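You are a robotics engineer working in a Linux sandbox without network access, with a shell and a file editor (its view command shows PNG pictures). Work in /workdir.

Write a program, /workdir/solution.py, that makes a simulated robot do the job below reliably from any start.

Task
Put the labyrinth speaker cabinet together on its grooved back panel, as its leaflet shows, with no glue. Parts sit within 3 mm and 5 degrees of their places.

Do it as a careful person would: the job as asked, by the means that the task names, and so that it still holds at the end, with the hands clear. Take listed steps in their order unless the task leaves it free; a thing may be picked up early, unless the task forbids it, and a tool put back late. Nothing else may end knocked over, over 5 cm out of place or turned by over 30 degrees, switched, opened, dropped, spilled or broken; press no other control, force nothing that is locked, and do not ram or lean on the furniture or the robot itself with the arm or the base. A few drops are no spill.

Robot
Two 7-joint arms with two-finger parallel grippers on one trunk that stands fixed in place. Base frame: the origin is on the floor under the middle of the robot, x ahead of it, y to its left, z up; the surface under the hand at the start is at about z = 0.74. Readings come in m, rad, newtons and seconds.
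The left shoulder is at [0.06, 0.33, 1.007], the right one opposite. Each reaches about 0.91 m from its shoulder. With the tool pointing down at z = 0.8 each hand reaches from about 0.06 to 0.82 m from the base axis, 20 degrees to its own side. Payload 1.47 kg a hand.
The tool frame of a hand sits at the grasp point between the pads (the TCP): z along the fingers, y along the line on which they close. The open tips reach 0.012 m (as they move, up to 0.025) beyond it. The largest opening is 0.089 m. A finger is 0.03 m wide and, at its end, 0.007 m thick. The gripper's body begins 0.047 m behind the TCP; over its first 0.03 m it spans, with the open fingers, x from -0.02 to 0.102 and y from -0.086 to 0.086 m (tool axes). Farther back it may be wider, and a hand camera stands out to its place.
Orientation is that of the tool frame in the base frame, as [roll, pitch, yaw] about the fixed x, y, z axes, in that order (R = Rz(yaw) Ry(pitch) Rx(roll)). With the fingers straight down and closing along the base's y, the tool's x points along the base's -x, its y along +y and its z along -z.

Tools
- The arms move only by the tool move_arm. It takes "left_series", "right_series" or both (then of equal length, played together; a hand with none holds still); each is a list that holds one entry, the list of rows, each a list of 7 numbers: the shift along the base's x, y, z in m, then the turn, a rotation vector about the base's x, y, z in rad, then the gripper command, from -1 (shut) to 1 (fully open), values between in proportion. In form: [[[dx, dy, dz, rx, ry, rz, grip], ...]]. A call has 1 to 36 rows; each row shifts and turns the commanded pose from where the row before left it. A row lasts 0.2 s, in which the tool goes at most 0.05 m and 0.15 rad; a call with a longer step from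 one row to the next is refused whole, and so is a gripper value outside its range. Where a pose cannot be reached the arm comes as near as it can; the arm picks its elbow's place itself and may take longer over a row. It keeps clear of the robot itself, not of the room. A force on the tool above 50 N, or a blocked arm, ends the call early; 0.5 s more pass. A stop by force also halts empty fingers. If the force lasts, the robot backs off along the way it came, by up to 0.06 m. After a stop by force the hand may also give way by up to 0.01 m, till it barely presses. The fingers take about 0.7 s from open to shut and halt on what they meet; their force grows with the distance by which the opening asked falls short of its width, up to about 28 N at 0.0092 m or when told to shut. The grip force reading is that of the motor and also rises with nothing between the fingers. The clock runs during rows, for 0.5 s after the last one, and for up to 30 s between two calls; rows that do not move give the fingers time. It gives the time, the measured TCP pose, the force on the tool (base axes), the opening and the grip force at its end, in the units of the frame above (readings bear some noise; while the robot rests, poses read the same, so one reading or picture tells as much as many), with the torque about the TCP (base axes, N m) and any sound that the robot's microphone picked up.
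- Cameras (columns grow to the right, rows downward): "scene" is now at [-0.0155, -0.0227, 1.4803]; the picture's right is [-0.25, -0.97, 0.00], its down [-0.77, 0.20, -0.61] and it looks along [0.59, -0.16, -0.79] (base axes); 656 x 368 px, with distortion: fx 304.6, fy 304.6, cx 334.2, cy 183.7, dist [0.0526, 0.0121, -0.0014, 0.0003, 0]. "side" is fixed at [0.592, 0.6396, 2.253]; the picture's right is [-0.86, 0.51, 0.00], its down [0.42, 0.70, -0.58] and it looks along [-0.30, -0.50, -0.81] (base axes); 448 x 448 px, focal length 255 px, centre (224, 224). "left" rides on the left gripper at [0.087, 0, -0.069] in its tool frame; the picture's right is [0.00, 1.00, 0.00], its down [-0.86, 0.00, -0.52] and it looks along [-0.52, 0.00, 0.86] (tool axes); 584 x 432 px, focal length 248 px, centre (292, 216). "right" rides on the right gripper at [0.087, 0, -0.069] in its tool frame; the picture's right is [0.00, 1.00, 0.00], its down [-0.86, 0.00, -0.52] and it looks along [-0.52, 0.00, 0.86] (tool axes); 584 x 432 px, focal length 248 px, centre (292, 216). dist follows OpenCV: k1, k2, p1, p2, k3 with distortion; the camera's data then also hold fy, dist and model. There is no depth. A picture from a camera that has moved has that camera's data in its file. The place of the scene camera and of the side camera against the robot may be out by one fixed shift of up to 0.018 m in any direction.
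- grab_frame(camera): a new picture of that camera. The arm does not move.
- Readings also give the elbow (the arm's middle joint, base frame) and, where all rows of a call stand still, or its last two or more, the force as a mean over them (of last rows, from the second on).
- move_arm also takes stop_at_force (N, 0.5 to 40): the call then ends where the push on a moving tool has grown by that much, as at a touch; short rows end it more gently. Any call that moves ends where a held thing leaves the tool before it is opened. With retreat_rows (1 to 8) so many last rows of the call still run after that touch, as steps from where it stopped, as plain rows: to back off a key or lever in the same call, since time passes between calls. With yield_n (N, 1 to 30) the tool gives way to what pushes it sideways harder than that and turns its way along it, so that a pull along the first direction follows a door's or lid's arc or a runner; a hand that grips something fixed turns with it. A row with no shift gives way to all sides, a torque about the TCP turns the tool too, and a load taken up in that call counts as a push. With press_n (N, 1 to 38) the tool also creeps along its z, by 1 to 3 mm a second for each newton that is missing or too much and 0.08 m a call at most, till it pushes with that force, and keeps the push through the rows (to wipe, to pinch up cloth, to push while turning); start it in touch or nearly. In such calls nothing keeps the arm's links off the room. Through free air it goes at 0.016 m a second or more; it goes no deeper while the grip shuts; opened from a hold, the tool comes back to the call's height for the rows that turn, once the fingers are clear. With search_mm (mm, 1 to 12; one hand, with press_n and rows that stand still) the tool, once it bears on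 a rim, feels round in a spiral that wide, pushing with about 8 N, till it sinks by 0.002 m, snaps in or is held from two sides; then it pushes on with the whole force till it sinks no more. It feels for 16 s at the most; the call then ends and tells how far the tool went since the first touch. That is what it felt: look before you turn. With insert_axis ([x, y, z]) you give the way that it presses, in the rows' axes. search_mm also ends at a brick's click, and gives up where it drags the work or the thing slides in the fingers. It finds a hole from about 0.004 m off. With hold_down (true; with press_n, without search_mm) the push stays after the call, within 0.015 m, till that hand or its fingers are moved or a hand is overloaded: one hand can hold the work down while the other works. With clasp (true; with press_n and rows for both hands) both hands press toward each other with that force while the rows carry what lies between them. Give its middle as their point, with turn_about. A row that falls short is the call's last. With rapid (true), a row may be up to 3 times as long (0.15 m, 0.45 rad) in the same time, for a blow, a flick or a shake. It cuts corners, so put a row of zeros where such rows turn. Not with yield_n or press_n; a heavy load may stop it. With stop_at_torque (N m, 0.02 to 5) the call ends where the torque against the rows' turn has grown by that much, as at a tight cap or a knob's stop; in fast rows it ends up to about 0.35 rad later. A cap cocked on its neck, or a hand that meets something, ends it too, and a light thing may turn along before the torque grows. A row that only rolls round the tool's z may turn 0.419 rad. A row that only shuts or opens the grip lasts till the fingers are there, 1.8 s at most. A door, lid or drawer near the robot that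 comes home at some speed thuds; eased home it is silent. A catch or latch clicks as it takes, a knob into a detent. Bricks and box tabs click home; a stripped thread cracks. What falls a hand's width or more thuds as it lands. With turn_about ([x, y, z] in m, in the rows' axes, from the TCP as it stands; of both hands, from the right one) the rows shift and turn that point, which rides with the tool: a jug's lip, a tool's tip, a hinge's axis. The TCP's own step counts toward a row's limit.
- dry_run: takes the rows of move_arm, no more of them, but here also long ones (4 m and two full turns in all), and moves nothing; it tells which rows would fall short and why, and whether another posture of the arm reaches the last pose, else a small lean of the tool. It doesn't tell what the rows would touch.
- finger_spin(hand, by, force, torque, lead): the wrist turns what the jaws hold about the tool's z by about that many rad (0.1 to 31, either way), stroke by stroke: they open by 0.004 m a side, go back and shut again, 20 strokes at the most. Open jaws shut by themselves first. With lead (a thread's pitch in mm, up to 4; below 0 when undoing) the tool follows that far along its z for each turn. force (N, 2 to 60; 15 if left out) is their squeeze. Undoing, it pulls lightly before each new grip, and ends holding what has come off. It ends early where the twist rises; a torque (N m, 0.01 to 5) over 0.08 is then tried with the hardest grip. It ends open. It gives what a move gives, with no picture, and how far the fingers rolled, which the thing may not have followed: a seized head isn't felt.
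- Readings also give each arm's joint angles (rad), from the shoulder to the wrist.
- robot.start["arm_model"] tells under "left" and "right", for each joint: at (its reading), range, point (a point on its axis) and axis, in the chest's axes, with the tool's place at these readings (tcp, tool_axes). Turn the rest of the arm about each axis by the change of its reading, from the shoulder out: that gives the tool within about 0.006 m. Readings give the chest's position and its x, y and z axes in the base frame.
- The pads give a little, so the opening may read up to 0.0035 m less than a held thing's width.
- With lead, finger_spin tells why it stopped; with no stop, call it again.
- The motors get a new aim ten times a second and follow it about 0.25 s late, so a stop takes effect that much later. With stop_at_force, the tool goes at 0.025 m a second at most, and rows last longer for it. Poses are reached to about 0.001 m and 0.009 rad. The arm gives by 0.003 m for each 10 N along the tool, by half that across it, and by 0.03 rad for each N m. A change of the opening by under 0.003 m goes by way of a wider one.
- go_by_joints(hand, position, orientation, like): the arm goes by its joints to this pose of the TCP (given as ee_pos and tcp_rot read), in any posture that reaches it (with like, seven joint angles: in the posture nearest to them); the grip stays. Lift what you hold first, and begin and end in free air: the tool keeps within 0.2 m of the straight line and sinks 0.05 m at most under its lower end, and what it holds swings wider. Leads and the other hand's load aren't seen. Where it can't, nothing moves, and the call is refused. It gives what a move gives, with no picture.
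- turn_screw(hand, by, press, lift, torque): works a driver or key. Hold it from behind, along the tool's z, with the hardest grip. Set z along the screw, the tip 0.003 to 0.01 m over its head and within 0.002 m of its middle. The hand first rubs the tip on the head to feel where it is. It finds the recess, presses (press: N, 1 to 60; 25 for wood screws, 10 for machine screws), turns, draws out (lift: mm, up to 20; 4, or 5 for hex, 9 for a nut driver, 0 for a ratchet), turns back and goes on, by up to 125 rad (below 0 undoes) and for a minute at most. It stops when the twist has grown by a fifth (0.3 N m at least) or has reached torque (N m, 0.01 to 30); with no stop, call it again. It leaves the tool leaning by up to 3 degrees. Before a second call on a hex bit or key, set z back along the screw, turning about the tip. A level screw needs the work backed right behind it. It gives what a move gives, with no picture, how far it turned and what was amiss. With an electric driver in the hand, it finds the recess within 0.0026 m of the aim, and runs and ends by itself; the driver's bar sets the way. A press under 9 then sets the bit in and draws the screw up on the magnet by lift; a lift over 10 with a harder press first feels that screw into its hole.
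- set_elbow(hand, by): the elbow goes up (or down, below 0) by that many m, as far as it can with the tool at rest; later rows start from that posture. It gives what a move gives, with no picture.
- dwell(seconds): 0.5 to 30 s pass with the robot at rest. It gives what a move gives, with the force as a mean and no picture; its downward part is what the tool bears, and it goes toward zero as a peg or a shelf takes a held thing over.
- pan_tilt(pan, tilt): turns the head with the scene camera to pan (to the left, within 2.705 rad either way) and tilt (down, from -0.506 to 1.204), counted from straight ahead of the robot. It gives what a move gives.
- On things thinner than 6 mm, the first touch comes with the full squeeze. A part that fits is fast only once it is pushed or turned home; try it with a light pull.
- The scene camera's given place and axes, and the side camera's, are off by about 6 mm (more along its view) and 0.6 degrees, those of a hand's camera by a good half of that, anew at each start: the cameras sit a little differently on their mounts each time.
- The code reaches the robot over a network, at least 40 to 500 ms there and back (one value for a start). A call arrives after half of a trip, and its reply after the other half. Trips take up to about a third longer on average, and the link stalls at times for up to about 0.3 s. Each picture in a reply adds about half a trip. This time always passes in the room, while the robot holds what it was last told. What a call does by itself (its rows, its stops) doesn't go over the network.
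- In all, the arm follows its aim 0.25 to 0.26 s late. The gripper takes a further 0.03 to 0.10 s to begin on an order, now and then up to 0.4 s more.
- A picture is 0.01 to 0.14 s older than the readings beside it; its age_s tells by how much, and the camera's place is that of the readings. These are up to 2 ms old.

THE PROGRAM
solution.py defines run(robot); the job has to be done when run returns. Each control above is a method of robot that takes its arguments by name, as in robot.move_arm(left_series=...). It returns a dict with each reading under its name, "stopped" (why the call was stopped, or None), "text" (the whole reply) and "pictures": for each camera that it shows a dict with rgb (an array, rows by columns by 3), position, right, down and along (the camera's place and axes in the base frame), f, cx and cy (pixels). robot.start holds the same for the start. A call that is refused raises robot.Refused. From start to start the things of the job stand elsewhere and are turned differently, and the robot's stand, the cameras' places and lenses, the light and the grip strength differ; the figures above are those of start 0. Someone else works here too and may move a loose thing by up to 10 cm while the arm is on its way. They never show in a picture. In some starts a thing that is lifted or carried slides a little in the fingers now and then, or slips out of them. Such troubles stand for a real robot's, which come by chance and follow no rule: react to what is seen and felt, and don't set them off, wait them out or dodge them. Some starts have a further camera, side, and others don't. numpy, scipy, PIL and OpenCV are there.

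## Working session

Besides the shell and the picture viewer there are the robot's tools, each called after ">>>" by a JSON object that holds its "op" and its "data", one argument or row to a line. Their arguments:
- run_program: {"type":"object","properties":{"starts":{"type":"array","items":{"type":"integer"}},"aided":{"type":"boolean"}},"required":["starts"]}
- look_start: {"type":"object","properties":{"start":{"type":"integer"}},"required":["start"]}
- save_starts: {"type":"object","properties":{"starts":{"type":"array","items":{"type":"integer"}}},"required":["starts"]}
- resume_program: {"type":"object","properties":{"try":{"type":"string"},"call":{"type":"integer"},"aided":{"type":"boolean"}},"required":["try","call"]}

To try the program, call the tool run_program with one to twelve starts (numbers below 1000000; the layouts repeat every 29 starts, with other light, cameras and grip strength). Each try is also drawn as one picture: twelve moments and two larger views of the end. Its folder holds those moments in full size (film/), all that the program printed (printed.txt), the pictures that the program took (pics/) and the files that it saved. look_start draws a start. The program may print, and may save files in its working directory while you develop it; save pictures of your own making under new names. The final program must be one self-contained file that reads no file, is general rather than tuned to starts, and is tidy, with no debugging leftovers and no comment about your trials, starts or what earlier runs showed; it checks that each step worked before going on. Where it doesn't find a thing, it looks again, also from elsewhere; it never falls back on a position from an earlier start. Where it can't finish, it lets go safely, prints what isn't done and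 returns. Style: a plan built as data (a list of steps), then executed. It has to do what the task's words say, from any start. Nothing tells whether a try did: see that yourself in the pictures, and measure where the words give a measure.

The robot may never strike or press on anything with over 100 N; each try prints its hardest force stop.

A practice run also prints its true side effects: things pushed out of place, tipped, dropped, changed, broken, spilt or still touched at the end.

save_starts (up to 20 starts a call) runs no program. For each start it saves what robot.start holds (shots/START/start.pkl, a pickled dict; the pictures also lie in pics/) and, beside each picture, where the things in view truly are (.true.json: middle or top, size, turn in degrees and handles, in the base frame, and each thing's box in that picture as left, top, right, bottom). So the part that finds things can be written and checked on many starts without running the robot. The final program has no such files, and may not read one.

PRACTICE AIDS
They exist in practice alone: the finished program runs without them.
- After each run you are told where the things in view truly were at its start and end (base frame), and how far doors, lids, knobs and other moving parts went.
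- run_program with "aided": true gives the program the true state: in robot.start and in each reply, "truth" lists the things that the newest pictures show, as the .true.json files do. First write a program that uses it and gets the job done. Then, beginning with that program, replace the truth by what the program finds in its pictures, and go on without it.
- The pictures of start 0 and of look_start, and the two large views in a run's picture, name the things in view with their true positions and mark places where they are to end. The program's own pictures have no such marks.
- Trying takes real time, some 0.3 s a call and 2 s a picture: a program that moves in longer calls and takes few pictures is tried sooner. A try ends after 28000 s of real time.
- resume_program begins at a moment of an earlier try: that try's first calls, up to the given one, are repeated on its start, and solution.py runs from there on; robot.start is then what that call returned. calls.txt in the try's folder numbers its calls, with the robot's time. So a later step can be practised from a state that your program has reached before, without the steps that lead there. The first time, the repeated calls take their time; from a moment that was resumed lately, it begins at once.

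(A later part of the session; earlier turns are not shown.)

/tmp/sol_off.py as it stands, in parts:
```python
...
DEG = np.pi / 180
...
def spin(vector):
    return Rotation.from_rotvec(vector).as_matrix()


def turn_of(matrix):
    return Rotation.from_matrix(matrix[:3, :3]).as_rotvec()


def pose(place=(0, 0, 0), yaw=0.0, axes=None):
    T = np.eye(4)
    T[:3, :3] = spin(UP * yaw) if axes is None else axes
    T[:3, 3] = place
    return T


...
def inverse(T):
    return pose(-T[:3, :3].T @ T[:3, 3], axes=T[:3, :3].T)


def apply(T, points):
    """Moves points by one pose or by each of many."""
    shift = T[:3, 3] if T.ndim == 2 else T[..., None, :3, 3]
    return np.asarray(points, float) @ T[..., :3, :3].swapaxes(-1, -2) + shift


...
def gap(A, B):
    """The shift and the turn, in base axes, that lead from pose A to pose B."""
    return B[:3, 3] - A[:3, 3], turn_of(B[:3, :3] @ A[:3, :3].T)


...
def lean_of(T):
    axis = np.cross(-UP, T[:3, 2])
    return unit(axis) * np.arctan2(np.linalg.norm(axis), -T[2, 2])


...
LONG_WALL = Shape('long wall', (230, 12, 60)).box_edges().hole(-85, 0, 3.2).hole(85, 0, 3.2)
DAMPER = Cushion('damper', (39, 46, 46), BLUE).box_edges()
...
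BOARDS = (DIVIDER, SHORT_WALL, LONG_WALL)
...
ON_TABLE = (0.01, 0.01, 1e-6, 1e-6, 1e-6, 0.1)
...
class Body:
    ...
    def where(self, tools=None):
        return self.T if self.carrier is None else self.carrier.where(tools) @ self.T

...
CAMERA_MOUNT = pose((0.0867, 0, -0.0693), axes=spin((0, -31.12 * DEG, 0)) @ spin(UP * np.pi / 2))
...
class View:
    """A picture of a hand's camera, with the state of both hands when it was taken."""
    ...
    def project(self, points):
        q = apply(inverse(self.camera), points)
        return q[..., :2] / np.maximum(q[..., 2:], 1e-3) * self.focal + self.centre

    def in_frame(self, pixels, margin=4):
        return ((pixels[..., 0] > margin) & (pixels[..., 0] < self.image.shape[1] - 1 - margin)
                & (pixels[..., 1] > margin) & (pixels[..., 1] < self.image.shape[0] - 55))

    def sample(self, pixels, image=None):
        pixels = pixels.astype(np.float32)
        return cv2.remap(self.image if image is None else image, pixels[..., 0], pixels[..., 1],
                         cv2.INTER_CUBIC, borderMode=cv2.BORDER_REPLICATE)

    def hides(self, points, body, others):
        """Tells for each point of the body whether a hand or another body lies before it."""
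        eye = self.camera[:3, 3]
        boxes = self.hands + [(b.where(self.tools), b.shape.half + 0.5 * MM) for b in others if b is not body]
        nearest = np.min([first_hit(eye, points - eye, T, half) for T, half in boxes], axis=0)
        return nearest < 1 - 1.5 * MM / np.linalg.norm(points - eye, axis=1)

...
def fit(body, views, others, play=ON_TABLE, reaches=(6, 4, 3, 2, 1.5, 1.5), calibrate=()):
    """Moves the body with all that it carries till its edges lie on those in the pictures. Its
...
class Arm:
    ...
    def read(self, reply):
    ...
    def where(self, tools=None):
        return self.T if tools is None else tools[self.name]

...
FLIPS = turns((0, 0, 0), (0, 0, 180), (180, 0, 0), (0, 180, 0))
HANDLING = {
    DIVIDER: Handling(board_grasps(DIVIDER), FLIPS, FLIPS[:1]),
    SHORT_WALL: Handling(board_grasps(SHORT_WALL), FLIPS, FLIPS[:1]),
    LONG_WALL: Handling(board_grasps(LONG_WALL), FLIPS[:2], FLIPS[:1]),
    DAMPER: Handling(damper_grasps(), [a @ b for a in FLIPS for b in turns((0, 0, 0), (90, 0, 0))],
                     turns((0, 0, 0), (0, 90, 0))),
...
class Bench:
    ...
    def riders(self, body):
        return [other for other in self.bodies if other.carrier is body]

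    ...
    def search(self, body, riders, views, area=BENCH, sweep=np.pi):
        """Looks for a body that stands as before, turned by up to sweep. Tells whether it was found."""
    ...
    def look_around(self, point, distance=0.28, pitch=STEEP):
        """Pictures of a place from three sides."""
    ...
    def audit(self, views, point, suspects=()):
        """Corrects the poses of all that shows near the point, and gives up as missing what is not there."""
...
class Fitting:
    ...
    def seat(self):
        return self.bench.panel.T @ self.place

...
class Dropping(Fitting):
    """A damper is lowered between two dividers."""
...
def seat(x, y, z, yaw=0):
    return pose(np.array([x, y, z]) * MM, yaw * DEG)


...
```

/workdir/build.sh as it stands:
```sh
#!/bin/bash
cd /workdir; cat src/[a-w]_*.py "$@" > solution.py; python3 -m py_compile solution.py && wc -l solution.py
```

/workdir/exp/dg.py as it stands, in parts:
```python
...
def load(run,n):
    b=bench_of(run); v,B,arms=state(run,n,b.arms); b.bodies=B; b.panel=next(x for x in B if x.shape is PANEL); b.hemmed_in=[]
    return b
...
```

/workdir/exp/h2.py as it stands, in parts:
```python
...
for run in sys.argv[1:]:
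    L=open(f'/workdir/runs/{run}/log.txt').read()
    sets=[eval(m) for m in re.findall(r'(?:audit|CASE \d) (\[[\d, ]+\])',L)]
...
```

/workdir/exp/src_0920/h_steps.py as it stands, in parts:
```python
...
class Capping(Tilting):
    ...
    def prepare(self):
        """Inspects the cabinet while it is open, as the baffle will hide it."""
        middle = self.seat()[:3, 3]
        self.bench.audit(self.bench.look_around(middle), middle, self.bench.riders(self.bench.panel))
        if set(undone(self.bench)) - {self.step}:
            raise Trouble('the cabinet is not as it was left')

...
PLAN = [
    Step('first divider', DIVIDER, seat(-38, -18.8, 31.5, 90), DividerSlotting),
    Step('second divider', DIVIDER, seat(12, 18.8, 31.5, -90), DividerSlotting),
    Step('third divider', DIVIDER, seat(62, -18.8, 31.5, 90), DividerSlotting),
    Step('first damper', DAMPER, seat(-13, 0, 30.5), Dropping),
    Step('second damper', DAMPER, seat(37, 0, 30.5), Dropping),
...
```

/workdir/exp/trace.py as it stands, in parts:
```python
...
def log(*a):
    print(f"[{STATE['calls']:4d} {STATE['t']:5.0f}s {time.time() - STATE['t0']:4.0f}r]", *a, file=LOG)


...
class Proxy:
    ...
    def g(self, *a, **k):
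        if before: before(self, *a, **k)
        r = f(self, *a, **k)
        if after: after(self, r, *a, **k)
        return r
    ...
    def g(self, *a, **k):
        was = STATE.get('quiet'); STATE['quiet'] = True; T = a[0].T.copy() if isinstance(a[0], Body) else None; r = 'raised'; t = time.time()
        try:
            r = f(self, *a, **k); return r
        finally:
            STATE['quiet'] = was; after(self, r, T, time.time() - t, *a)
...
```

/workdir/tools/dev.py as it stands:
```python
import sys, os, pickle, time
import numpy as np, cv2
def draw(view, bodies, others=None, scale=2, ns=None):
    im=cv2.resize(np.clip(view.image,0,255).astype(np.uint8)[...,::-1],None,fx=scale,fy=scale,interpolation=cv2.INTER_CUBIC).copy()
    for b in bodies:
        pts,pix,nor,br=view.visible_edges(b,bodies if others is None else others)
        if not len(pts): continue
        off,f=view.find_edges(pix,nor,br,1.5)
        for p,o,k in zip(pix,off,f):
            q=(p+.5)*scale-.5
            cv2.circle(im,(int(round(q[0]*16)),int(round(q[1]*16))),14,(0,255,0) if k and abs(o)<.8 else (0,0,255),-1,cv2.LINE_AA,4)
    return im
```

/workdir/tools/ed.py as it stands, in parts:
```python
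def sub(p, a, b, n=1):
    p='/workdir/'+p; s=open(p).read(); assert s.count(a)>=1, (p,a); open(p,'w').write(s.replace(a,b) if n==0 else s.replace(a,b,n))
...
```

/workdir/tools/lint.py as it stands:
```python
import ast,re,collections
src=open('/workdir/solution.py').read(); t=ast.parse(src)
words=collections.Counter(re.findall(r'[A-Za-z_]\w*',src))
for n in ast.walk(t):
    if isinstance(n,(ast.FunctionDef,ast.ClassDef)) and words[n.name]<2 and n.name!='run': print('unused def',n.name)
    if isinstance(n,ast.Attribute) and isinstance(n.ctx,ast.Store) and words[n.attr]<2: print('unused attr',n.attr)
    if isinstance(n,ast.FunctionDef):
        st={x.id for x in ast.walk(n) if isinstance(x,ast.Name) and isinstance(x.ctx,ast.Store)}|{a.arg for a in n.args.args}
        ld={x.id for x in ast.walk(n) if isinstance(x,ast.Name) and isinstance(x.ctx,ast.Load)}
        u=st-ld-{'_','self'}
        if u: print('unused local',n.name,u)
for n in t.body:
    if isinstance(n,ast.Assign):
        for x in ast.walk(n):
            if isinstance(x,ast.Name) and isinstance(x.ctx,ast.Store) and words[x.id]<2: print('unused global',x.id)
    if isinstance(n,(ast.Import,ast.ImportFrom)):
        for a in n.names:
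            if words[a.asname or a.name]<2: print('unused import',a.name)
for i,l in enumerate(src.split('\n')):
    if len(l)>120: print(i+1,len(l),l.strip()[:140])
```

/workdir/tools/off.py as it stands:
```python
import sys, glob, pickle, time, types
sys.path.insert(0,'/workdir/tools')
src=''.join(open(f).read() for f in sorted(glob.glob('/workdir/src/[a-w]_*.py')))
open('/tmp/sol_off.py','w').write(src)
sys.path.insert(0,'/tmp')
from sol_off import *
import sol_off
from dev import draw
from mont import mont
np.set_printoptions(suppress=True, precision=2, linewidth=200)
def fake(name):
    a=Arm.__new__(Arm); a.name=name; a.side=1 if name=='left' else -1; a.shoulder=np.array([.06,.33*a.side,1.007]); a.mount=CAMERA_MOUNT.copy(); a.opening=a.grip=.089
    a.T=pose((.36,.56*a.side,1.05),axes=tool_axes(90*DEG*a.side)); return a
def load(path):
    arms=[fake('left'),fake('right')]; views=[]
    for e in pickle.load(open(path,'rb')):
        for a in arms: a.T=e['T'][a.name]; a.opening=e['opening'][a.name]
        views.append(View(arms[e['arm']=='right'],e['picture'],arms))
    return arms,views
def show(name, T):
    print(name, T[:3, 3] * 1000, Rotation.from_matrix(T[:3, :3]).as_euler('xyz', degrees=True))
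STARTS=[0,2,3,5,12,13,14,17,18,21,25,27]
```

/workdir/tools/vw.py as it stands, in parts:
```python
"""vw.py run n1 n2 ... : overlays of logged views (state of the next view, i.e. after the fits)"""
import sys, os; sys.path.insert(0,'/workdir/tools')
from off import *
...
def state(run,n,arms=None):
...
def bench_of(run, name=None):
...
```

>>> {"op": "run_program", "data": {
  "starts": [339,324,328,331,335,340,341],
  "aided": true
}}

```text
start 339: the program ran to its end; ended at 948 s after 571 calls; force stops 0; side effects: none; picture: runs/054_start339/film.png
truly, at the start (base frame, m): grooved back panel middle [0.469, -0.06, 0.747], turned -110.0 degrees; long wall middle [0.748, 0.196, 0.778], turned -77.0 degrees; long wall middle [0.709, 0.187, 0.778], turned -77.0 degrees; short wall middle [0.67, 0.177, 0.778], turned -77.0 degrees; short wall middle [0.631, 0.168, 0.778], turned -77.0 degrees; walnut divider middle [0.592, 0.159, 0.778], turned -77.0 degrees; walnut divider middle [0.553, 0.15, 0.778], turned -77.0 degrees; walnut divider middle [0.514, 0.141, 0.778], turned -77.0 degrees; foam damper middle [0.685, 0.002, 0.763], turned 75.0 degrees; foam damper middle [0.7, -0.09, 0.763], turned 111.0 degrees; short dowel middle [0.699, -0.235, 0.764], turned -75.0 degrees; bamboo baffle middle [0.514, -0.358, 0.774], turned -68.0 degrees; yellow capacitor middle [0.36, -0.705, 0.75], turned -6.0 degrees; blue terminal pack middle [0.48, -0.705, 0.75], turned -3.0 degrees; black coil middle [0.33, -0.79, 0.75], turned -90.0 degrees; green resistor pack middle [0.435, -0.785, 0.749], turned 6.0 degrees
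truly, at the end (base frame, m): grooved back panel middle [0.469, -0.061, 0.747], turned -110.0 degrees; long wall middle [0.534, -0.084, 0.779], turned -110.0 degrees; long wall middle [0.405, -0.036, 0.779], turned -110.0 degrees; short wall middle [0.431, -0.163, 0.779], turned -20.0 degrees; short wall middle [0.507, 0.042, 0.779], turned -20.0 degrees; walnut divider middle [0.43, -0.112, 0.779], turned -20.0 degrees; walnut divider middle [0.482, -0.078, 0.779], turned -20.0 degrees; walnut divider middle [0.465, -0.018, 0.779], turned -20.0 degrees; foam damper middle [0.474, -0.048, 0.778], turned -110.0 degrees; foam damper middle [0.457, -0.095, 0.778], turned 70.0 degrees; bamboo baffle middle [0.47, -0.061, 0.815], turned -110.0 degrees; black banana plug middle [0.53, 0.605, 0.746], turned -90.0 degrees; blue banana plug middle [0.53, 0.565, 0.746], turned -90.0 degrees; black banana plug middle [0.53, 0.645, 0.746], turned -90.0 degrees; blue terminal pack middle [0.48, -0.705, 0.75], turned -3.0 degrees; blue banana plug middle [0.53, 0.525, 0.746], turned -90.0 degrees
third divider: the back panel is not clear for the divider
first damper: the damper has left the fingers
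The cabinet is assembled.

start 324: the program ran to its end; ended at 1097 s after 648 calls; force stops 0; side effects: none; picture: runs/054_start324/film.png
truly, at the start (base frame, m): grooved back panel middle [0.533, 0.024, 0.747], turned 66.0 degrees; long wall middle [0.755, 0.271, 0.778], turned -89.0 degrees; long wall middle [0.715, 0.271, 0.778], turned -89.0 degrees; short wall middle [0.675, 0.27, 0.778], turned -89.0 degrees; short wall middle [0.635, 0.269, 0.778], turned -89.0 degrees; walnut divider middle [0.595, 0.268, 0.778], turned -89.0 degrees; walnut divider middle [0.555, 0.267, 0.778], turned -89.0 degrees; walnut divider middle [0.515, 0.266, 0.778], turned -89.0 degrees; foam damper middle [0.789, 0.02, 0.763], turned -57.0 degrees; foam damper middle [0.705, -0.095, 0.763], turned -37.0 degrees; short dowel middle [0.714, -0.22, 0.764], turned -100.0 degrees; short dowel middle [0.708, -0.256, 0.764], turned -100.0 degrees; short dowel middle [0.702, -0.291, 0.764], turned -100.0 degrees; short dowel middle [0.696, -0.326, 0.764], turned -100.0 degrees; bamboo baffle middle [0.541, -0.27, 0.774], turned -93.0 degrees; yellow capacitor middle [0.41, -0.655, 0.75], turned -6.0 degrees
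truly, at the end (base frame, m): grooved back panel middle [0.535, 0.026, 0.747], turned 66.0 degrees; long wall middle [0.472, 0.054, 0.779], turned 66.0 degrees; long wall middle [0.598, -0.003, 0.779], turned 66.0 degrees; short wall middle [0.581, 0.125, 0.779], turned 156.0 degrees; short wall middle [0.491, -0.073, 0.779], turned 156.0 degrees; walnut divider middle [0.578, 0.075, 0.779], turned 156.0 degrees; walnut divider middle [0.524, 0.044, 0.779], turned 156.0 degrees; walnut divider middle [0.536, -0.016, 0.779], turned -24.0 degrees; foam damper middle [0.551, 0.06, 0.778], turned 66.0 degrees; foam damper middle [0.529, 0.015, 0.778], turned -115.0 degrees; short dowel middle [0.508, 0.132, 0.808], turned -100.0 degrees; short dowel middle [0.633, 0.074, 0.808], turned -99.0 degrees; bamboo baffle middle [0.536, 0.026, 0.815], turned 66.0 degrees; blue terminal pack middle [0.53, -0.655, 0.75], turned -3.0 degrees; blue banana plug middle [0.58, 0.615, 0.746], turned -90.0 degrees; blue banana plug middle [0.58, 0.575, 0.746], turned -90.0 degrees
first divider: the divider is not where it was
first divider: the divider has left the fingers
The cabinet is assembled.

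start 328: the program ran to its end; ended at 801 s after 515 calls; force stops 0; side effects: none; picture: runs/054_start328/film.png
truly, at the start (base frame, m): grooved back panel middle [0.541, -0.128, 0.747], turned -100.0 degrees; long wall middle [0.756, 0.177, 0.778], turned -95.0 degrees; long wall middle [0.716, 0.181, 0.778], turned -95.0 degrees; short wall middle [0.676, 0.184, 0.778], turned -95.0 degrees; short wall middle [0.636, 0.187, 0.778], turned -95.0 degrees; walnut divider middle [0.597, 0.191, 0.778], turned -95.0 degrees; walnut divider middle [0.557, 0.194, 0.778], turned -95.0 degrees; walnut divider middle [0.517, 0.197, 0.778], turned -95.0 degrees; foam damper middle [0.721, -0.024, 0.763], turned -114.0 degrees; foam damper middle [0.694, -0.145, 0.763], turned 100.0 degrees; bamboo baffle middle [0.524, -0.424, 0.774], turned -109.0 degrees; panel rack middle [0.636, 0.187, 0.75], turned -95.0 degrees; green banana plug middle [0.53, 0.395, 0.746], turned -90.0 degrees; green banana plug middle [0.53, 0.435, 0.746], turned -90.0 degrees; green lead middle [0.654, 0.415, 0.742]; blue banana plug middle [0.53, 0.475, 0.746], turned -90.0 degrees
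truly, at the end (base frame, m): grooved back panel middle [0.542, -0.129, 0.747], turned -100.0 degrees; long wall middle [0.61, -0.141, 0.779], turned -100.0 degrees; long wall middle [0.474, -0.117, 0.779], turned 80.0 degrees; short wall middle [0.523, -0.236, 0.779], turned -10.0 degrees; short wall middle [0.562, -0.022, 0.779], turned 170.0 degrees; walnut divider middle [0.513, -0.187, 0.779], turned 170.0 degrees; walnut divider middle [0.558, -0.144, 0.779], turned -10.0 degrees; walnut divider middle [0.531, -0.088, 0.779], turned 170.0 degrees; foam damper middle [0.536, -0.165, 0.778], turned -100.0 degrees; foam damper middle [0.545, -0.116, 0.778], turned 79.0 degrees; short dowel middle [0.625, -0.058, 0.808], turned -100.0 degrees; bamboo baffle middle [0.542, -0.129, 0.815], turned -100.0 degrees; black banana plug middle [0.53, 0.595, 0.746], turned -90.0 degrees; black banana plug middle [0.53, 0.555, 0.746], turned -90.0 degrees; blue banana plug middle [0.53, 0.515, 0.746], turned -90.0 degrees; blue banana plug middle [0.53, 0.475, 0.746], turned -90.0 degrees
The cabinet is assembled.

start 331: the program ran to its end; ended at 932 s after 544 calls; force stops 0; side effects: none; picture: runs/054_start331/film.png
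truly, at the start (base frame, m): grooved back panel middle [0.501, -0.189, 0.747], turned 18.0 degrees; long wall middle [0.772, 0.2, 0.778], turned -82.0 degrees; long wall middle [0.732, 0.194, 0.778], turned -82.0 degrees; short wall middle [0.692, 0.188, 0.778], turned -82.0 degrees; short wall middle [0.653, 0.182, 0.778], turned -82.0 degrees; walnut divider middle [0.613, 0.177, 0.778], turned -82.0 degrees; walnut divider middle [0.574, 0.171, 0.778], turned -82.0 degrees; walnut divider middle [0.534, 0.165, 0.778], turned -82.0 degrees; foam damper middle [0.698, -0.064, 0.763], turned 129.0 degrees; foam damper middle [0.517, 0.008, 0.763], turned 53.0 degrees; short dowel middle [0.743, -0.214, 0.764], turned -80.0 degrees; short dowel middle [0.749, -0.25, 0.764], turned -80.0 degrees; short dowel middle [0.756, -0.285, 0.764], turned -80.0 degrees; short dowel middle [0.762, -0.32, 0.764], turned -80.0 degrees; bamboo baffle middle [0.604, -0.395, 0.774], turned -98.0 degrees; black banana plug middle [0.53, 0.595, 0.746], turned -90.0 degrees
truly, at the end (base frame, m): grooved back panel middle [0.501, -0.19, 0.747], turned 18.0 degrees; long wall middle [0.48, -0.125, 0.779], turned 18.0 degrees; long wall middle [0.522, -0.256, 0.779], turned 18.0 degrees; short wall middle [0.605, -0.158, 0.779], turned -72.0 degrees; short wall middle [0.397, -0.224, 0.779], turned 108.0 degrees; walnut divider middle [0.565, -0.189, 0.779], turned -72.0 degrees; walnut divider middle [0.507, -0.169, 0.779], turned -72.0 degrees; walnut divider middle [0.47, -0.219, 0.779], turned -72.0 degrees; foam damper middle [0.536, -0.18, 0.778], turned 17.0 degrees; foam damper middle [0.489, -0.194, 0.778], turned 18.0 degrees; bamboo baffle middle [0.501, -0.19, 0.815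], turned 18.0 degrees; black banana plug middle [0.53, 0.595, 0.746], turned -90.0 degrees; black banana plug middle [0.53, 0.555, 0.746], turned -90.0 degrees; blue banana plug middle [0.53, 0.515, 0.746], turned -90.0 degrees; blue banana plug middle [0.53, 0.475, 0.746], turned -90.0 degrees; blue terminal pack middle [0.48, -0.755, 0.75], turned -3.0 degrees
The cabinet is assembled.

start 335: the program ran to its end; ended at 1172 s after 626 calls; force stops 0; side effects: none; picture: runs/054_start335/film.png
truly, at the start (base frame, m): grooved back panel middle [0.493, 0.027, 0.747], turned 153.0 degrees; long wall middle [0.76, 0.382, 0.778], turned -66.0 degrees; long wall middle [0.723, 0.365, 0.778], turned -66.0 degrees; short wall middle [0.687, 0.349, 0.778], turned -66.0 degrees; short wall middle [0.65, 0.333, 0.778], turned -66.0 degrees; walnut divider middle [0.614, 0.316, 0.778], turned -66.0 degrees; walnut divider middle [0.577, 0.3, 0.778], turned -66.0 degrees; walnut divider middle [0.541, 0.284, 0.778], turned -66.0 degrees; foam damper middle [0.747, 0.101, 0.763], turned 170.0 degrees; foam damper middle [0.758, -0.017, 0.763], turned 9.0 degrees; short dowel middle [0.733, -0.212, 0.764], turned -91.0 degrees; short dowel middle [0.733, -0.248, 0.764], turned -91.0 degrees; bamboo baffle middle [0.483, -0.265, 0.774], turned -88.0 degrees; yellow capacitor middle [0.36, -0.605, 0.75], turned -6.0 degrees; blue terminal pack middle [0.48, -0.605, 0.75], turned -3.0 degrees; green resistor pack middle [0.435, -0.685, 0.749], turned 6.0 degrees
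truly, at the end (base frame, m): grooved back panel middle [0.49, 0.028, 0.747], turned 153.0 degrees; long wall middle [0.459, -0.033, 0.779], turned 153.0 degrees; long wall middle [0.522, 0.09, 0.779], turned 153.0 degrees; short wall middle [0.394, 0.079, 0.779], turned 63.0 degrees; short wall middle [0.588, -0.022, 0.779], turned 63.0 degrees; walnut divider middle [0.444, 0.073, 0.779], turned -117.0 degrees; walnut divider middle [0.471, 0.017, 0.779], turned 63.0 degrees; walnut divider middle [0.533, 0.027, 0.779], turned -117.0 degrees; foam damper middle [0.503, 0.022, 0.778], turned 153.0 degrees; foam damper middle [0.458, 0.045, 0.778], turned -27.0 degrees; short dowel middle [0.447, 0.129, 0.808], turned -72.0 degrees; short dowel middle [0.598, 0.05, 0.808], turned -29.0 degrees; bamboo baffle middle [0.49, 0.028, 0.815], turned 153.0 degrees; blue terminal pack middle [0.48, -0.605, 0.75], turned -3.0 degrees; green banana plug middle [0.53, 0.585, 0.746], turned -90.0 degrees; blue banana plug middle [0.53, 0.625, 0.746], turned -90.0 degrees
truly, parts that move: kit box inner wall turns from 90 (shut) to 0 (open) degrees: 0 at the start, 0 to 0 on the way, 0 at the end
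baffle: the cabinet is not as it was left
baffle: the cabinet is not as it was left
The cabinet is assembled.

start 340: the program ran to its end; ended at 938 s after 541 calls; force stops 0; side effects: none; picture: runs/054_start340/film.png
truly, at the start (base frame, m): grooved back panel middle [0.456, 0.026, 0.747], turned 107.0 degrees; long wall middle [0.743, 0.225, 0.778], turned -93.0 degrees; long wall middle [0.703, 0.227, 0.778], turned -93.0 degrees; short wall middle [0.663, 0.228, 0.778], turned -93.0 degrees; short wall middle [0.623, 0.23, 0.778], turned -93.0 degrees; walnut divider middle [0.583, 0.232, 0.778], turned -93.0 degrees; walnut divider middle [0.543, 0.234, 0.778], turned -93.0 degrees; walnut divider middle [0.504, 0.236, 0.778], turned -93.0 degrees; foam damper middle [0.649, -0.151, 0.763], turned -171.0 degrees; foam damper middle [0.898, -0.256, 0.763], turned 6.0 degrees; short dowel middle [0.722, -0.21, 0.764], turned -89.0 degrees; short dowel middle [0.723, -0.246, 0.764], turned -89.0 degrees; short dowel middle [0.723, -0.282, 0.764], turned -89.0 degrees; short dowel middle [0.724, -0.318, 0.764], turned -89.0 degrees; bamboo baffle middle [0.536, -0.356, 0.774], turned -112.0 degrees; panel rest middle [0.538, -0.351, 0.754], turned -112.0 degrees
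truly, at the end (base frame, m): grooved back panel middle [0.458, 0.021, 0.747], turned 106.0 degrees; long wall middle [0.392, 0.002, 0.779], turned 106.0 degrees; long wall middle [0.524, 0.041, 0.779], turned 106.0 degrees; short wall middle [0.428, 0.126, 0.779], turned -164.0 degrees; short wall middle [0.489, -0.084, 0.779], turned 16.0 degrees; walnut divider middle [0.458, 0.086, 0.779], turned -164.0 degrees; walnut divider middle [0.437, 0.028, 0.779], turned 16.0 degrees; walnut divider middle [0.486, -0.01, 0.779], turned 16.0 degrees; foam damper middle [0.461, 0.009, 0.778], turned -73.0 degrees; short dowel middle [0.501, 0.122, 0.808], turned -86.0 degrees; short dowel middle [0.368, 0.083, 0.808], turned -85.0 degrees; bamboo baffle middle [0.459, 0.021, 0.815], turned 106.0 degrees; black banana plug middle [0.53, 0.605, 0.746], turned -90.0 degrees; blue banana plug middle [0.53, 0.565, 0.746], turned -90.0 degrees; black banana plug middle [0.53, 0.645, 0.746], turned -90.0 degrees; blue banana plug middle [0.53, 0.525, 0.746], turned -90.0 degrees
The cabinet is assembled.

start 341: the program ran to its end; ended at 922 s after 535 calls; force stops 0; side effects: none; picture: runs/054_start341/film.png
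truly, at the start (base frame, m): grooved back panel middle [0.413, -0.188, 0.747], turned 17.0 degrees; long wall middle [0.709, 0.187, 0.778], turned -75.0 degrees; long wall middle [0.67, 0.176, 0.778], turned -75.0 degrees; short wall middle [0.632, 0.165, 0.778], turned -75.0 degrees; short wall middle [0.593, 0.155, 0.778], turned -75.0 degrees; walnut divider middle [0.554, 0.144, 0.778], turned -75.0 degrees; walnut divider middle [0.516, 0.133, 0.778], turned -75.0 degrees; walnut divider middle [0.477, 0.123, 0.778], turned -75.0 degrees; foam damper middle [0.615, -0.082, 0.763], turned -106.0 degrees; foam damper middle [0.724, -0.18, 0.763], turned 88.0 degrees; short dowel middle [0.616, -0.177, 0.764], turned -70.0 degrees; short dowel middle [0.629, -0.211, 0.764], turned -70.0 degrees; short dowel middle [0.641, -0.245, 0.764], turned -70.0 degrees; short dowel middle [0.654, -0.279, 0.764], turned -70.0 degrees; bamboo baffle middle [0.566, -0.469, 0.774], turned -77.0 degrees; dowel block middle [0.635, -0.228, 0.75], turned -70.0 degrees
truly, at the end (base frame, m): grooved back panel middle [0.413, -0.19, 0.747], turned 17.0 degrees; long wall middle [0.393, -0.124, 0.779], turned 17.0 degrees; long wall middle [0.433, -0.256, 0.779], turned 17.0 degrees; short wall middle [0.518, -0.159, 0.779], turned -73.0 degrees; short wall middle [0.309, -0.222, 0.779], turned -73.0 degrees; walnut divider middle [0.478, -0.189, 0.779], turned -73.0 degrees; walnut divider middle [0.42, -0.169, 0.779], turned -73.0 degrees; walnut divider middle [0.382, -0.218, 0.779], turned -73.0 degrees; foam damper middle [0.402, -0.194, 0.778], turned -163.0 degrees; foam damper middle [0.45, -0.179, 0.778], turned 17.0 degrees; bamboo baffle middle [0.414, -0.191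, 0.815], turned 17.0 degrees; black banana plug middle [0.53, 0.545, 0.746], turned -90.0 degrees; black banana plug middle [0.53, 0.505, 0.746], turned -90.0 degrees; panel rest middle [0.565, -0.464, 0.754], turned -77.0 degrees; blue banana plug middle [0.53, 0.465, 0.746], turned -90.0 degrees; blue banana plug middle [0.53, 0.425, 0.746], turned -90.0 degrees
The cabinet is assembled.
```

```bash
cd /workdir; echo "--339"; grep -n -B9 "not clear" runs/054_start339/log.txt | cut -c1-190 | head -12; echo "--335"; grep -n -B14 -A3 "not as it was left" runs/054_start335/log.txt | grep -v "sup 0.[89]\|sup 1.0" | cut -c1-170 | head -24; echo "--328"; grep "fit back panel" runs/054_start328/log.txt | awk '{for(i=1;i<=NF;i++) if($i=="sup") printf "%s ",$(i+1)}'; echo; echo "--340"; grep "JUDGE" runs/054_start340/log.txt | grep -i "foam\|damper" | cut -c1-200 | tail -3
```

```text
--339
53-[ 124   222s  247r]   fit back panel v[28] r5 sup 0.99/919 moved [-0.   0.1  0. ] [-0.  0. -0.] -> [468.7 -62.7 747.5] [   0.    -0.  -110.4]
54-[ 128   226s  251r]   hold divider v[29] moved [1.8 0.  0. ] [-0.  -0.9  0. ]  sup 0.84
55-[ 128   226s  251r]   fit back panel v[29] r5 sup 0.96/703 moved [ 0.2  0.1 -0. ] [ 0. -0.  0.] -> [468.9 -62.6 747.5] [   0.    -0.  -110.4]
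56-[ 134   232s  258r]     move_arm left {'stop_at_force': 1.5} [-2.  -4.8  8.9] [11.8 -0.2  0.1] F [-0.3 -0.7  1.6] op 8.8 ['stopped in row 2 (left hand): the force on the tool changed by a
57-[ 135   237s  263r]     move_arm left {'press_n': 4} [1.7 0.7 1.8] [-0.1 -0.2 -0.2] F [-0.8 -0.8  3.5] op 8.8 [] 
58-[ 136   240s  266r]     move_arm left {'press_n': 9} [1.8 0.6 1.8] [ 0.  -0.2 -0.2] F [-2.5  0.8  8.3] op 8.8 [] 
59-[ 139   244s  270r]   hold divider v[30] moved [-1.1 -0.6 -2.3] [-0.  -1.5 -0. ]  sup 0.77
60-[ 139   244s  270r]   fit back panel v[30] r5 sup 0.98/715 moved [0.2 2.  0. ] [-0.  -0.  -0.2] -> [469.2 -60.6 747.5] [   0.    -0.  -110.6]
61-[ 140   246s  271r]     move_arm left {'stop_at_force': 6} [-3.4 -5.9  8.9] [12.4  0.6  0.2] F [ 0.6 -0.2 -0.5] op 8.8 ['stopped in row 2 (left hand): the force on the tool changed by as 
62:[ 140   246s  271r] RECOVER Trouble the back panel is not clear for the divider
--335
243-[ 475   876s  768r]   dowel in hand [-1.8  0.  26.7] [180.   12.1 180. ] hole [0.2 0.1]
244-[ 481   884s  774r]     move_arm right {'stop_at_force': 1.5} [-2.6  0.1 13.6] [ -0.  -15.9   0.1] F [-0.8 -0.7 -0.2] op 6.0 ['stopped in row 3 (right hand): the forc
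245-[ 482   891s  783r]     move_arm right {'press_n': 4} [0.2 0.2 1.7] [-0.  -0.1 -0.3] F [ 1.5 -0.8  1.3] op 6.0 [] 
246-[ 483   894s  787r]     move_arm right {'press_n': 9} [ 0.3 -0.9  1.6] [-0.2 -0.1 -0.2] F [-0.9 -1.4  8.3] op 6.0 [] 
247-[ 483   894s  787r]   leave [ 0.3 -0.9  1.6] [-0.2 -0.1 -0.2] q [ 0.7  0.3 -0.1  2.1 -0.2  0.7  1.2]
248-[ 489   905s  796r]     move_arm right {'stop_at_force': 3} [533.9 -72.5 847.3] [179.7  -0.3 -27.4] F [-0.1 -0.6 -0.1] op 0.0 ['stopped in row 6 (right hand): the for
249-[ 490   907s  798r]     move_arm right {'press_n': 8} [534.9 -71.7 846.9] [-180.    -0.5  -27.4] F [-1.7 -0.7  6.7] op 0.0 [] 
250-[ 491   909s  799r]   SEATED [ 0.2  0.1 -0.1] [0. 0. 0.]
251-[ 491   909s  799r] STEP baffle
252-[ 502   930s  816r]   LOSE damper [502.6  22.  777.8] [ -0.   -0.1 152.7]
253-[ 502   930s  816r]   audit [79, 80, 81] bac0.77/3611 baf0.98/556 rac0.82/474 div0.75/310 div0.83/245 div0.83/299 sho0.89/301 sho0.89/378 lon0.98/495 lon0.99/509 dow0
254:[ 502   930s  816r] RECOVER Trouble the cabinet is not as it was left
255-[ 511   946s  829r]   FALLEN damper v[82, 83, 84] from [502.6  22.  777.8] [ -0.   -0.1 152.7] -> [502.2  22.  775.9] [ -0.    1.2 153.3] 3s ('free', 0.69) TRUE [503.
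256-[ 511   946s  833r]   audit [82, 83, 84] bac0.79/3576 baf0.99/497 rac0.83/329 div0.88/310 div0.80/265 div0.82/298 sho0.93/324 sho0.85/372 lon0.98/494 lon0.99/496 dow0
257-[ 511   946s  833r] STEP first damper
--
270-[ 519   970s  846r]  move enter 0 value 0.1
272-[ 522   972s  849r]   fit back panel v[86] r5 sup 0.76/628 moved [0.2 0.1 0. ] [ 0.  0. -0.] -> [490.6  28.2 747.5] [  0.   -0.  152.7]
274-[ 525   977s  853r]   fit back panel v[87] r5 sup 0.76/642 moved [-0.1  0.  -0. ] [0.  0.  0.1] -> [490.5  28.2 747.5] [  0.   -0.  152.7]
275-[ 531   988s  862r]     move_arm left {'stop_at_force': 4} [ 0.3 -0.2 -0. ] [-0.2  0.1  0.1] F [-1.7  0.1  0.4] op 45.8 ['stopped in row 16 (left hand): the force on 
276-[ 531   988s  862r]   leave [ 0.3 -0.2 -0. ] [-0.2  0.1  0.1] q [ 0.4  0.5  0.2  2.  -0.1  0.7  0.2]
277-[ 538   996s  868r]   fit back panel v[88, 89] r5 sup 0.75/1707 moved [-0.1 -0.2  0. ] [-0.  0. -0.] -> [490.4  28.  747.5] [  0.   -0.  152.7]
278-[ 538   996s  868r]   fit damper v[88, 89] r5 sup 0.73/71 moved [-0.6 -0.3 -0.1] [ 0.  -0.1 -0.2] 
279-[ 538   996s  868r]   fit damper v[88, 89] r14 sup 0.73/71 moved [-0.6 -0.3 -0.1] [ 0.  -0.1 -0.2] 
--328
0.59/2577 1.00/2533 1.00/7993 1.00/858 1.00/649 0.95/1614 0.97/903 0.96/727 0.96/1836 0.97/667 0.90/404 0.97/1592 0.96/605 0.98/567 0.96/1549 0.93/590 0.95/549 0.90/1288 0.94/716 0.94/304 0.90/1363 0.91/719 0.88/404 0.92/1873 0.98/710 0.95/495 0.83/1682 0.90/885 0.85/822 0.78/1935 0.86/519 0.88/495 0.86/623 0.83/554 0.81/840 0.71/788 0.71/788 0.43/701 0.31/640 0.46/742 0.24/730 0.40/761 0.28/849 0.46/837 0.25/719 0.84/596 0.83/574 1.00/1360 
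--340
```

```bash
cd /workdir && grep -h "audit \[" runs/04[0-7]_*/log.txt runs/054_*/log.txt | grep "dow\|lon" | grep -o "dam[0-9.]*/[0-9]*" | sed 's/dam//' | sort -n | head -24 | tr '\n' ' '; echo; grep -A12 "STEP second damper" runs/054_start340/log.txt | grep "SEATED\|leave" | cut -c1-120; grep "SEATED" runs/054_start340/log.txt | sed -n 4,5p | cut -c1-100; grep "audit \[" runs/054_start340/log.txt | grep -o "dam[0-9.]*/[0-9]*" | tr '\n' ' '
cat > exp/dm.py <<'E'
import sys,re; sys.path.insert(0,'/workdir/tools')
from vw import *
def blue(view, body, others):
    points = apply(body.where(view.tools), 0.8 * body.shape.skin[::3])
    pixels = view.project(points)
    shows = view.in_frame(pixels) & ~view.hides(points, body, others)
    return (view.sample(pixels[None], view.warmth)[0] - view.arm.cast < -0.3)[shows]
for run in sys.argv[1:]:
    L=open(f'/workdir/runs/{run}/log.txt').read(); L=L[L.index('STEP baffle'):]
    ns=list(map(int,re.search(r'audit \[(\d+), (\d+), (\d+)',L).groups()))
    vs=[state(run,n)[0] for n in ns]; _,B,_=state(run,ns[0]); out=[]
    D=[x for x in B if x.shape is DAMPER]
    for d in D+[replace(D[0],T=seat(x,0,30.5)) for x in (-63,86)]:
        O=[x for x in B if x is not d]; T=d.T
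        r=fit(d,vs,O,Dropping.play,(5,3,2,1.5,1.5)); d.T=T
        v=np.concatenate([blue(w,d,O) for w in vs]); out.append(f'{r.support:.2f}/{r.count} b{v.mean():.2f}/{len(v)}')
    print(run,*out,sep=' | ')
E
python exp/dm.py 054_start335 054_start340 054_start341 054_start331 054_start324 047_start313 047_start312 047_start304 047_start305 2>&1 | cut -c1-150
```

```text
0.20/20 0.23/64 0.62/167 0.62/168 0.62/173 0.62/175 0.63/155 0.63/170 0.66/140 0.67/222 0.69/137 0.70/151 0.70/161 0.70/222 0.71/170 0.71/51 0.72/131 0.72/152 0.72/163 0.72/169 0.73/107 0.73/151 0.73/160 0.74/136 
[ 170   309s  319r]   SEATED [ 0.6  0.8 -0.2] [-0.   0.1  0.6]
[ 218   397s  389r]   SEATED [-0.1  0.7 -0.1] [ 0. -0. -0.]
dam0.62/173 dam0.86/137 054_start335 | 0.55/155 b0.99/179 | 0.77/137 b0.95/169 | 0.14/167 b0.00/177 | 0.21/67 b0.00/136
054_start340 | 0.66/170 b1.00/183 | 0.87/141 b0.97/167 | 0.13/166 b0.00/180 | 0.25/64 b0.00/131
054_start341 | 0.65/135 b0.98/183 | 0.90/153 b0.99/176 | 0.23/133 b0.00/154 | 0.24/72 b0.00/159
054_start331 | 0.72/144 b0.96/186 | 0.82/155 b1.00/176 | 0.20/133 b0.00/155 | 0.26/76 b0.00/159
054_start324 | 0.72/162 b0.97/193 | 0.90/134 b0.97/175 | 0.07/129 b0.00/179 | 0.08/60 b0.00/139
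047_start313 | 0.61/184 b0.98/191 | 0.93/117 b0.95/177 | 0.18/131 b0.00/175 | 0.08/66 b0.00/143
047_start312 | 0.72/142 b0.97/185 | 0.86/156 b1.00/176 | 0.27/134 b0.00/157 | 0.28/72 b0.00/159
047_start304 | 0.84/144 b0.98/189 | 0.96/165 b0.96/168 | 0.26/170 b0.00/179 | 0.14/56 b0.00/136
047_start305 | 0.84/148 b1.00/185 | 0.88/152 b0.99/162 | 0.19/167 b0.00/177 | 0.14/51 b0.00/135
```

```bash
cd /workdir && python - <<'E'
import sys; sys.path.insert(0,'tools')
from ed import *
sub('src/h_steps.py','''        middle = self.seat()[:3, 3]
        self.bench.audit(self.bench.look_around(middle), middle, self.bench.riders(self.bench.panel))
''','''        middle, boards = self.seat()[:3, 3], [body for body in self.bench.bodies if body.shape in BOARDS]
        self.bench.audit(self.bench.look_around(middle), middle, boards)
''')
E
grep -A6 "STEP second long wall" runs/054_start328/log.txt | grep "pick" | cut -c1-220
cat > exp/wk.py <<'E'
import sys,json; sys.path.insert(0,'/workdir/tools')
from vw import *
run='054_start328'
b=bench_of(run,sorted(f.split('/')[-1] for f in glob.glob(f'/workdir/runs/{run}/state_*_8.pkl'))[0])
fs=sorted(glob.glob('/workdir/runs/049_start328/pics/*.png'),key=lambda f:int(f.split('/')[-1].split('_')[0]))[4:]
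wall=[x for x in b.bodies if x.shape is LONG_WALL and not x.carrier is b.panel][0]
for i in (61,62,66,67):
    p=json.load(open(fs[i-1][:-3]+'json')); p['rgb']=cv2.imread(fs[i-1])[...,::-1]
    a=b.arms[0]; C=pose(p['position'],axes=spin(turn_of(np.stack([p['right'],p['down'],p['along']],1))))
    a.T=C@inverse(CAMERA_MOUNT); a.opening=.012; v=View(a,p,b.arms)
    if i==61: print('tool',a.T[:3,3],np.linalg.norm(lean_of(a.T))/DEG)
    S=b.panel.T@PLAN[8].seat; best=min((np.linalg.norm(gap(a.T,S@f@g.T)[1])+10*np.linalg.norm(gap(a.T,S@f@g.T)[0][:2]),k,j) for k,g in enumerate(HANDLING[LONG_WALL].grasps) for j,f in enumerate(FLIPS[:2]))
    wall.carrier,wall.T=a,inverse(HANDLING[LONG_WALL].grasps[best[1]].T)
    T=b.panel.T; r=fit(b.panel,[v],b.bodies,ON_TABLE,(5,3,2,1.5,1.5)); print(i,best[1],r,gap(T,b.panel.T)[0]*1e3); b.panel.T=T
E
python exp/wk.py
```

```text
[ 300   476s  491r]  pick long wall left at [756.  177.4 778. ] [  0.    0.  -94.7] grasp [31.8  0.  27.6] [180. -30. 180.] spare 0.016 wrist -1.56
tool [ 0.63 -0.11  0.89] 31.614699175669106
61 37 Fit(count=510, support=np.float64(0.8490196078431372), merit=np.float64(0.7212454060125932)) [ 1.01 -0.19 -0.  ]
62 37 Fit(count=232, support=np.float64(0.41810344827586204), merit=np.float64(0.3536327205227504)) [ 1.52 -0.55 -0.  ]
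66 48 Fit(count=513, support=np.float64(0.8615984405458089), merit=np.float64(0.7303830047597694)) [ 1.13 -0.56  0.  ]
67 37 Fit(count=229, support=np.float64(0.4978165938864629), merit=np.float64(0.42294732695881293)) [ 1.13  0.05 -0.  ]
```

```bash
cd /workdir && ./build.sh && python tools/lint.py | tail -5 && awk 'length>120' solution.py | wc -l && cp solution.py exp/clean_1140.py && rm -rf exp/src_1140 && cp -r src exp/src_1140 && grep -n "truth\|open(\|pickle\|import os\|import sys" solution.py | head -3; md5sum solution.py
```

```text
2295 solution.py
unused local edges {'eye'}
unused local put {'entry'}
unused local put {'entry'}
unused local tilted {'side'}
0
57d23c5390e023fb09a371b16f9f6f1e  solution.py
```

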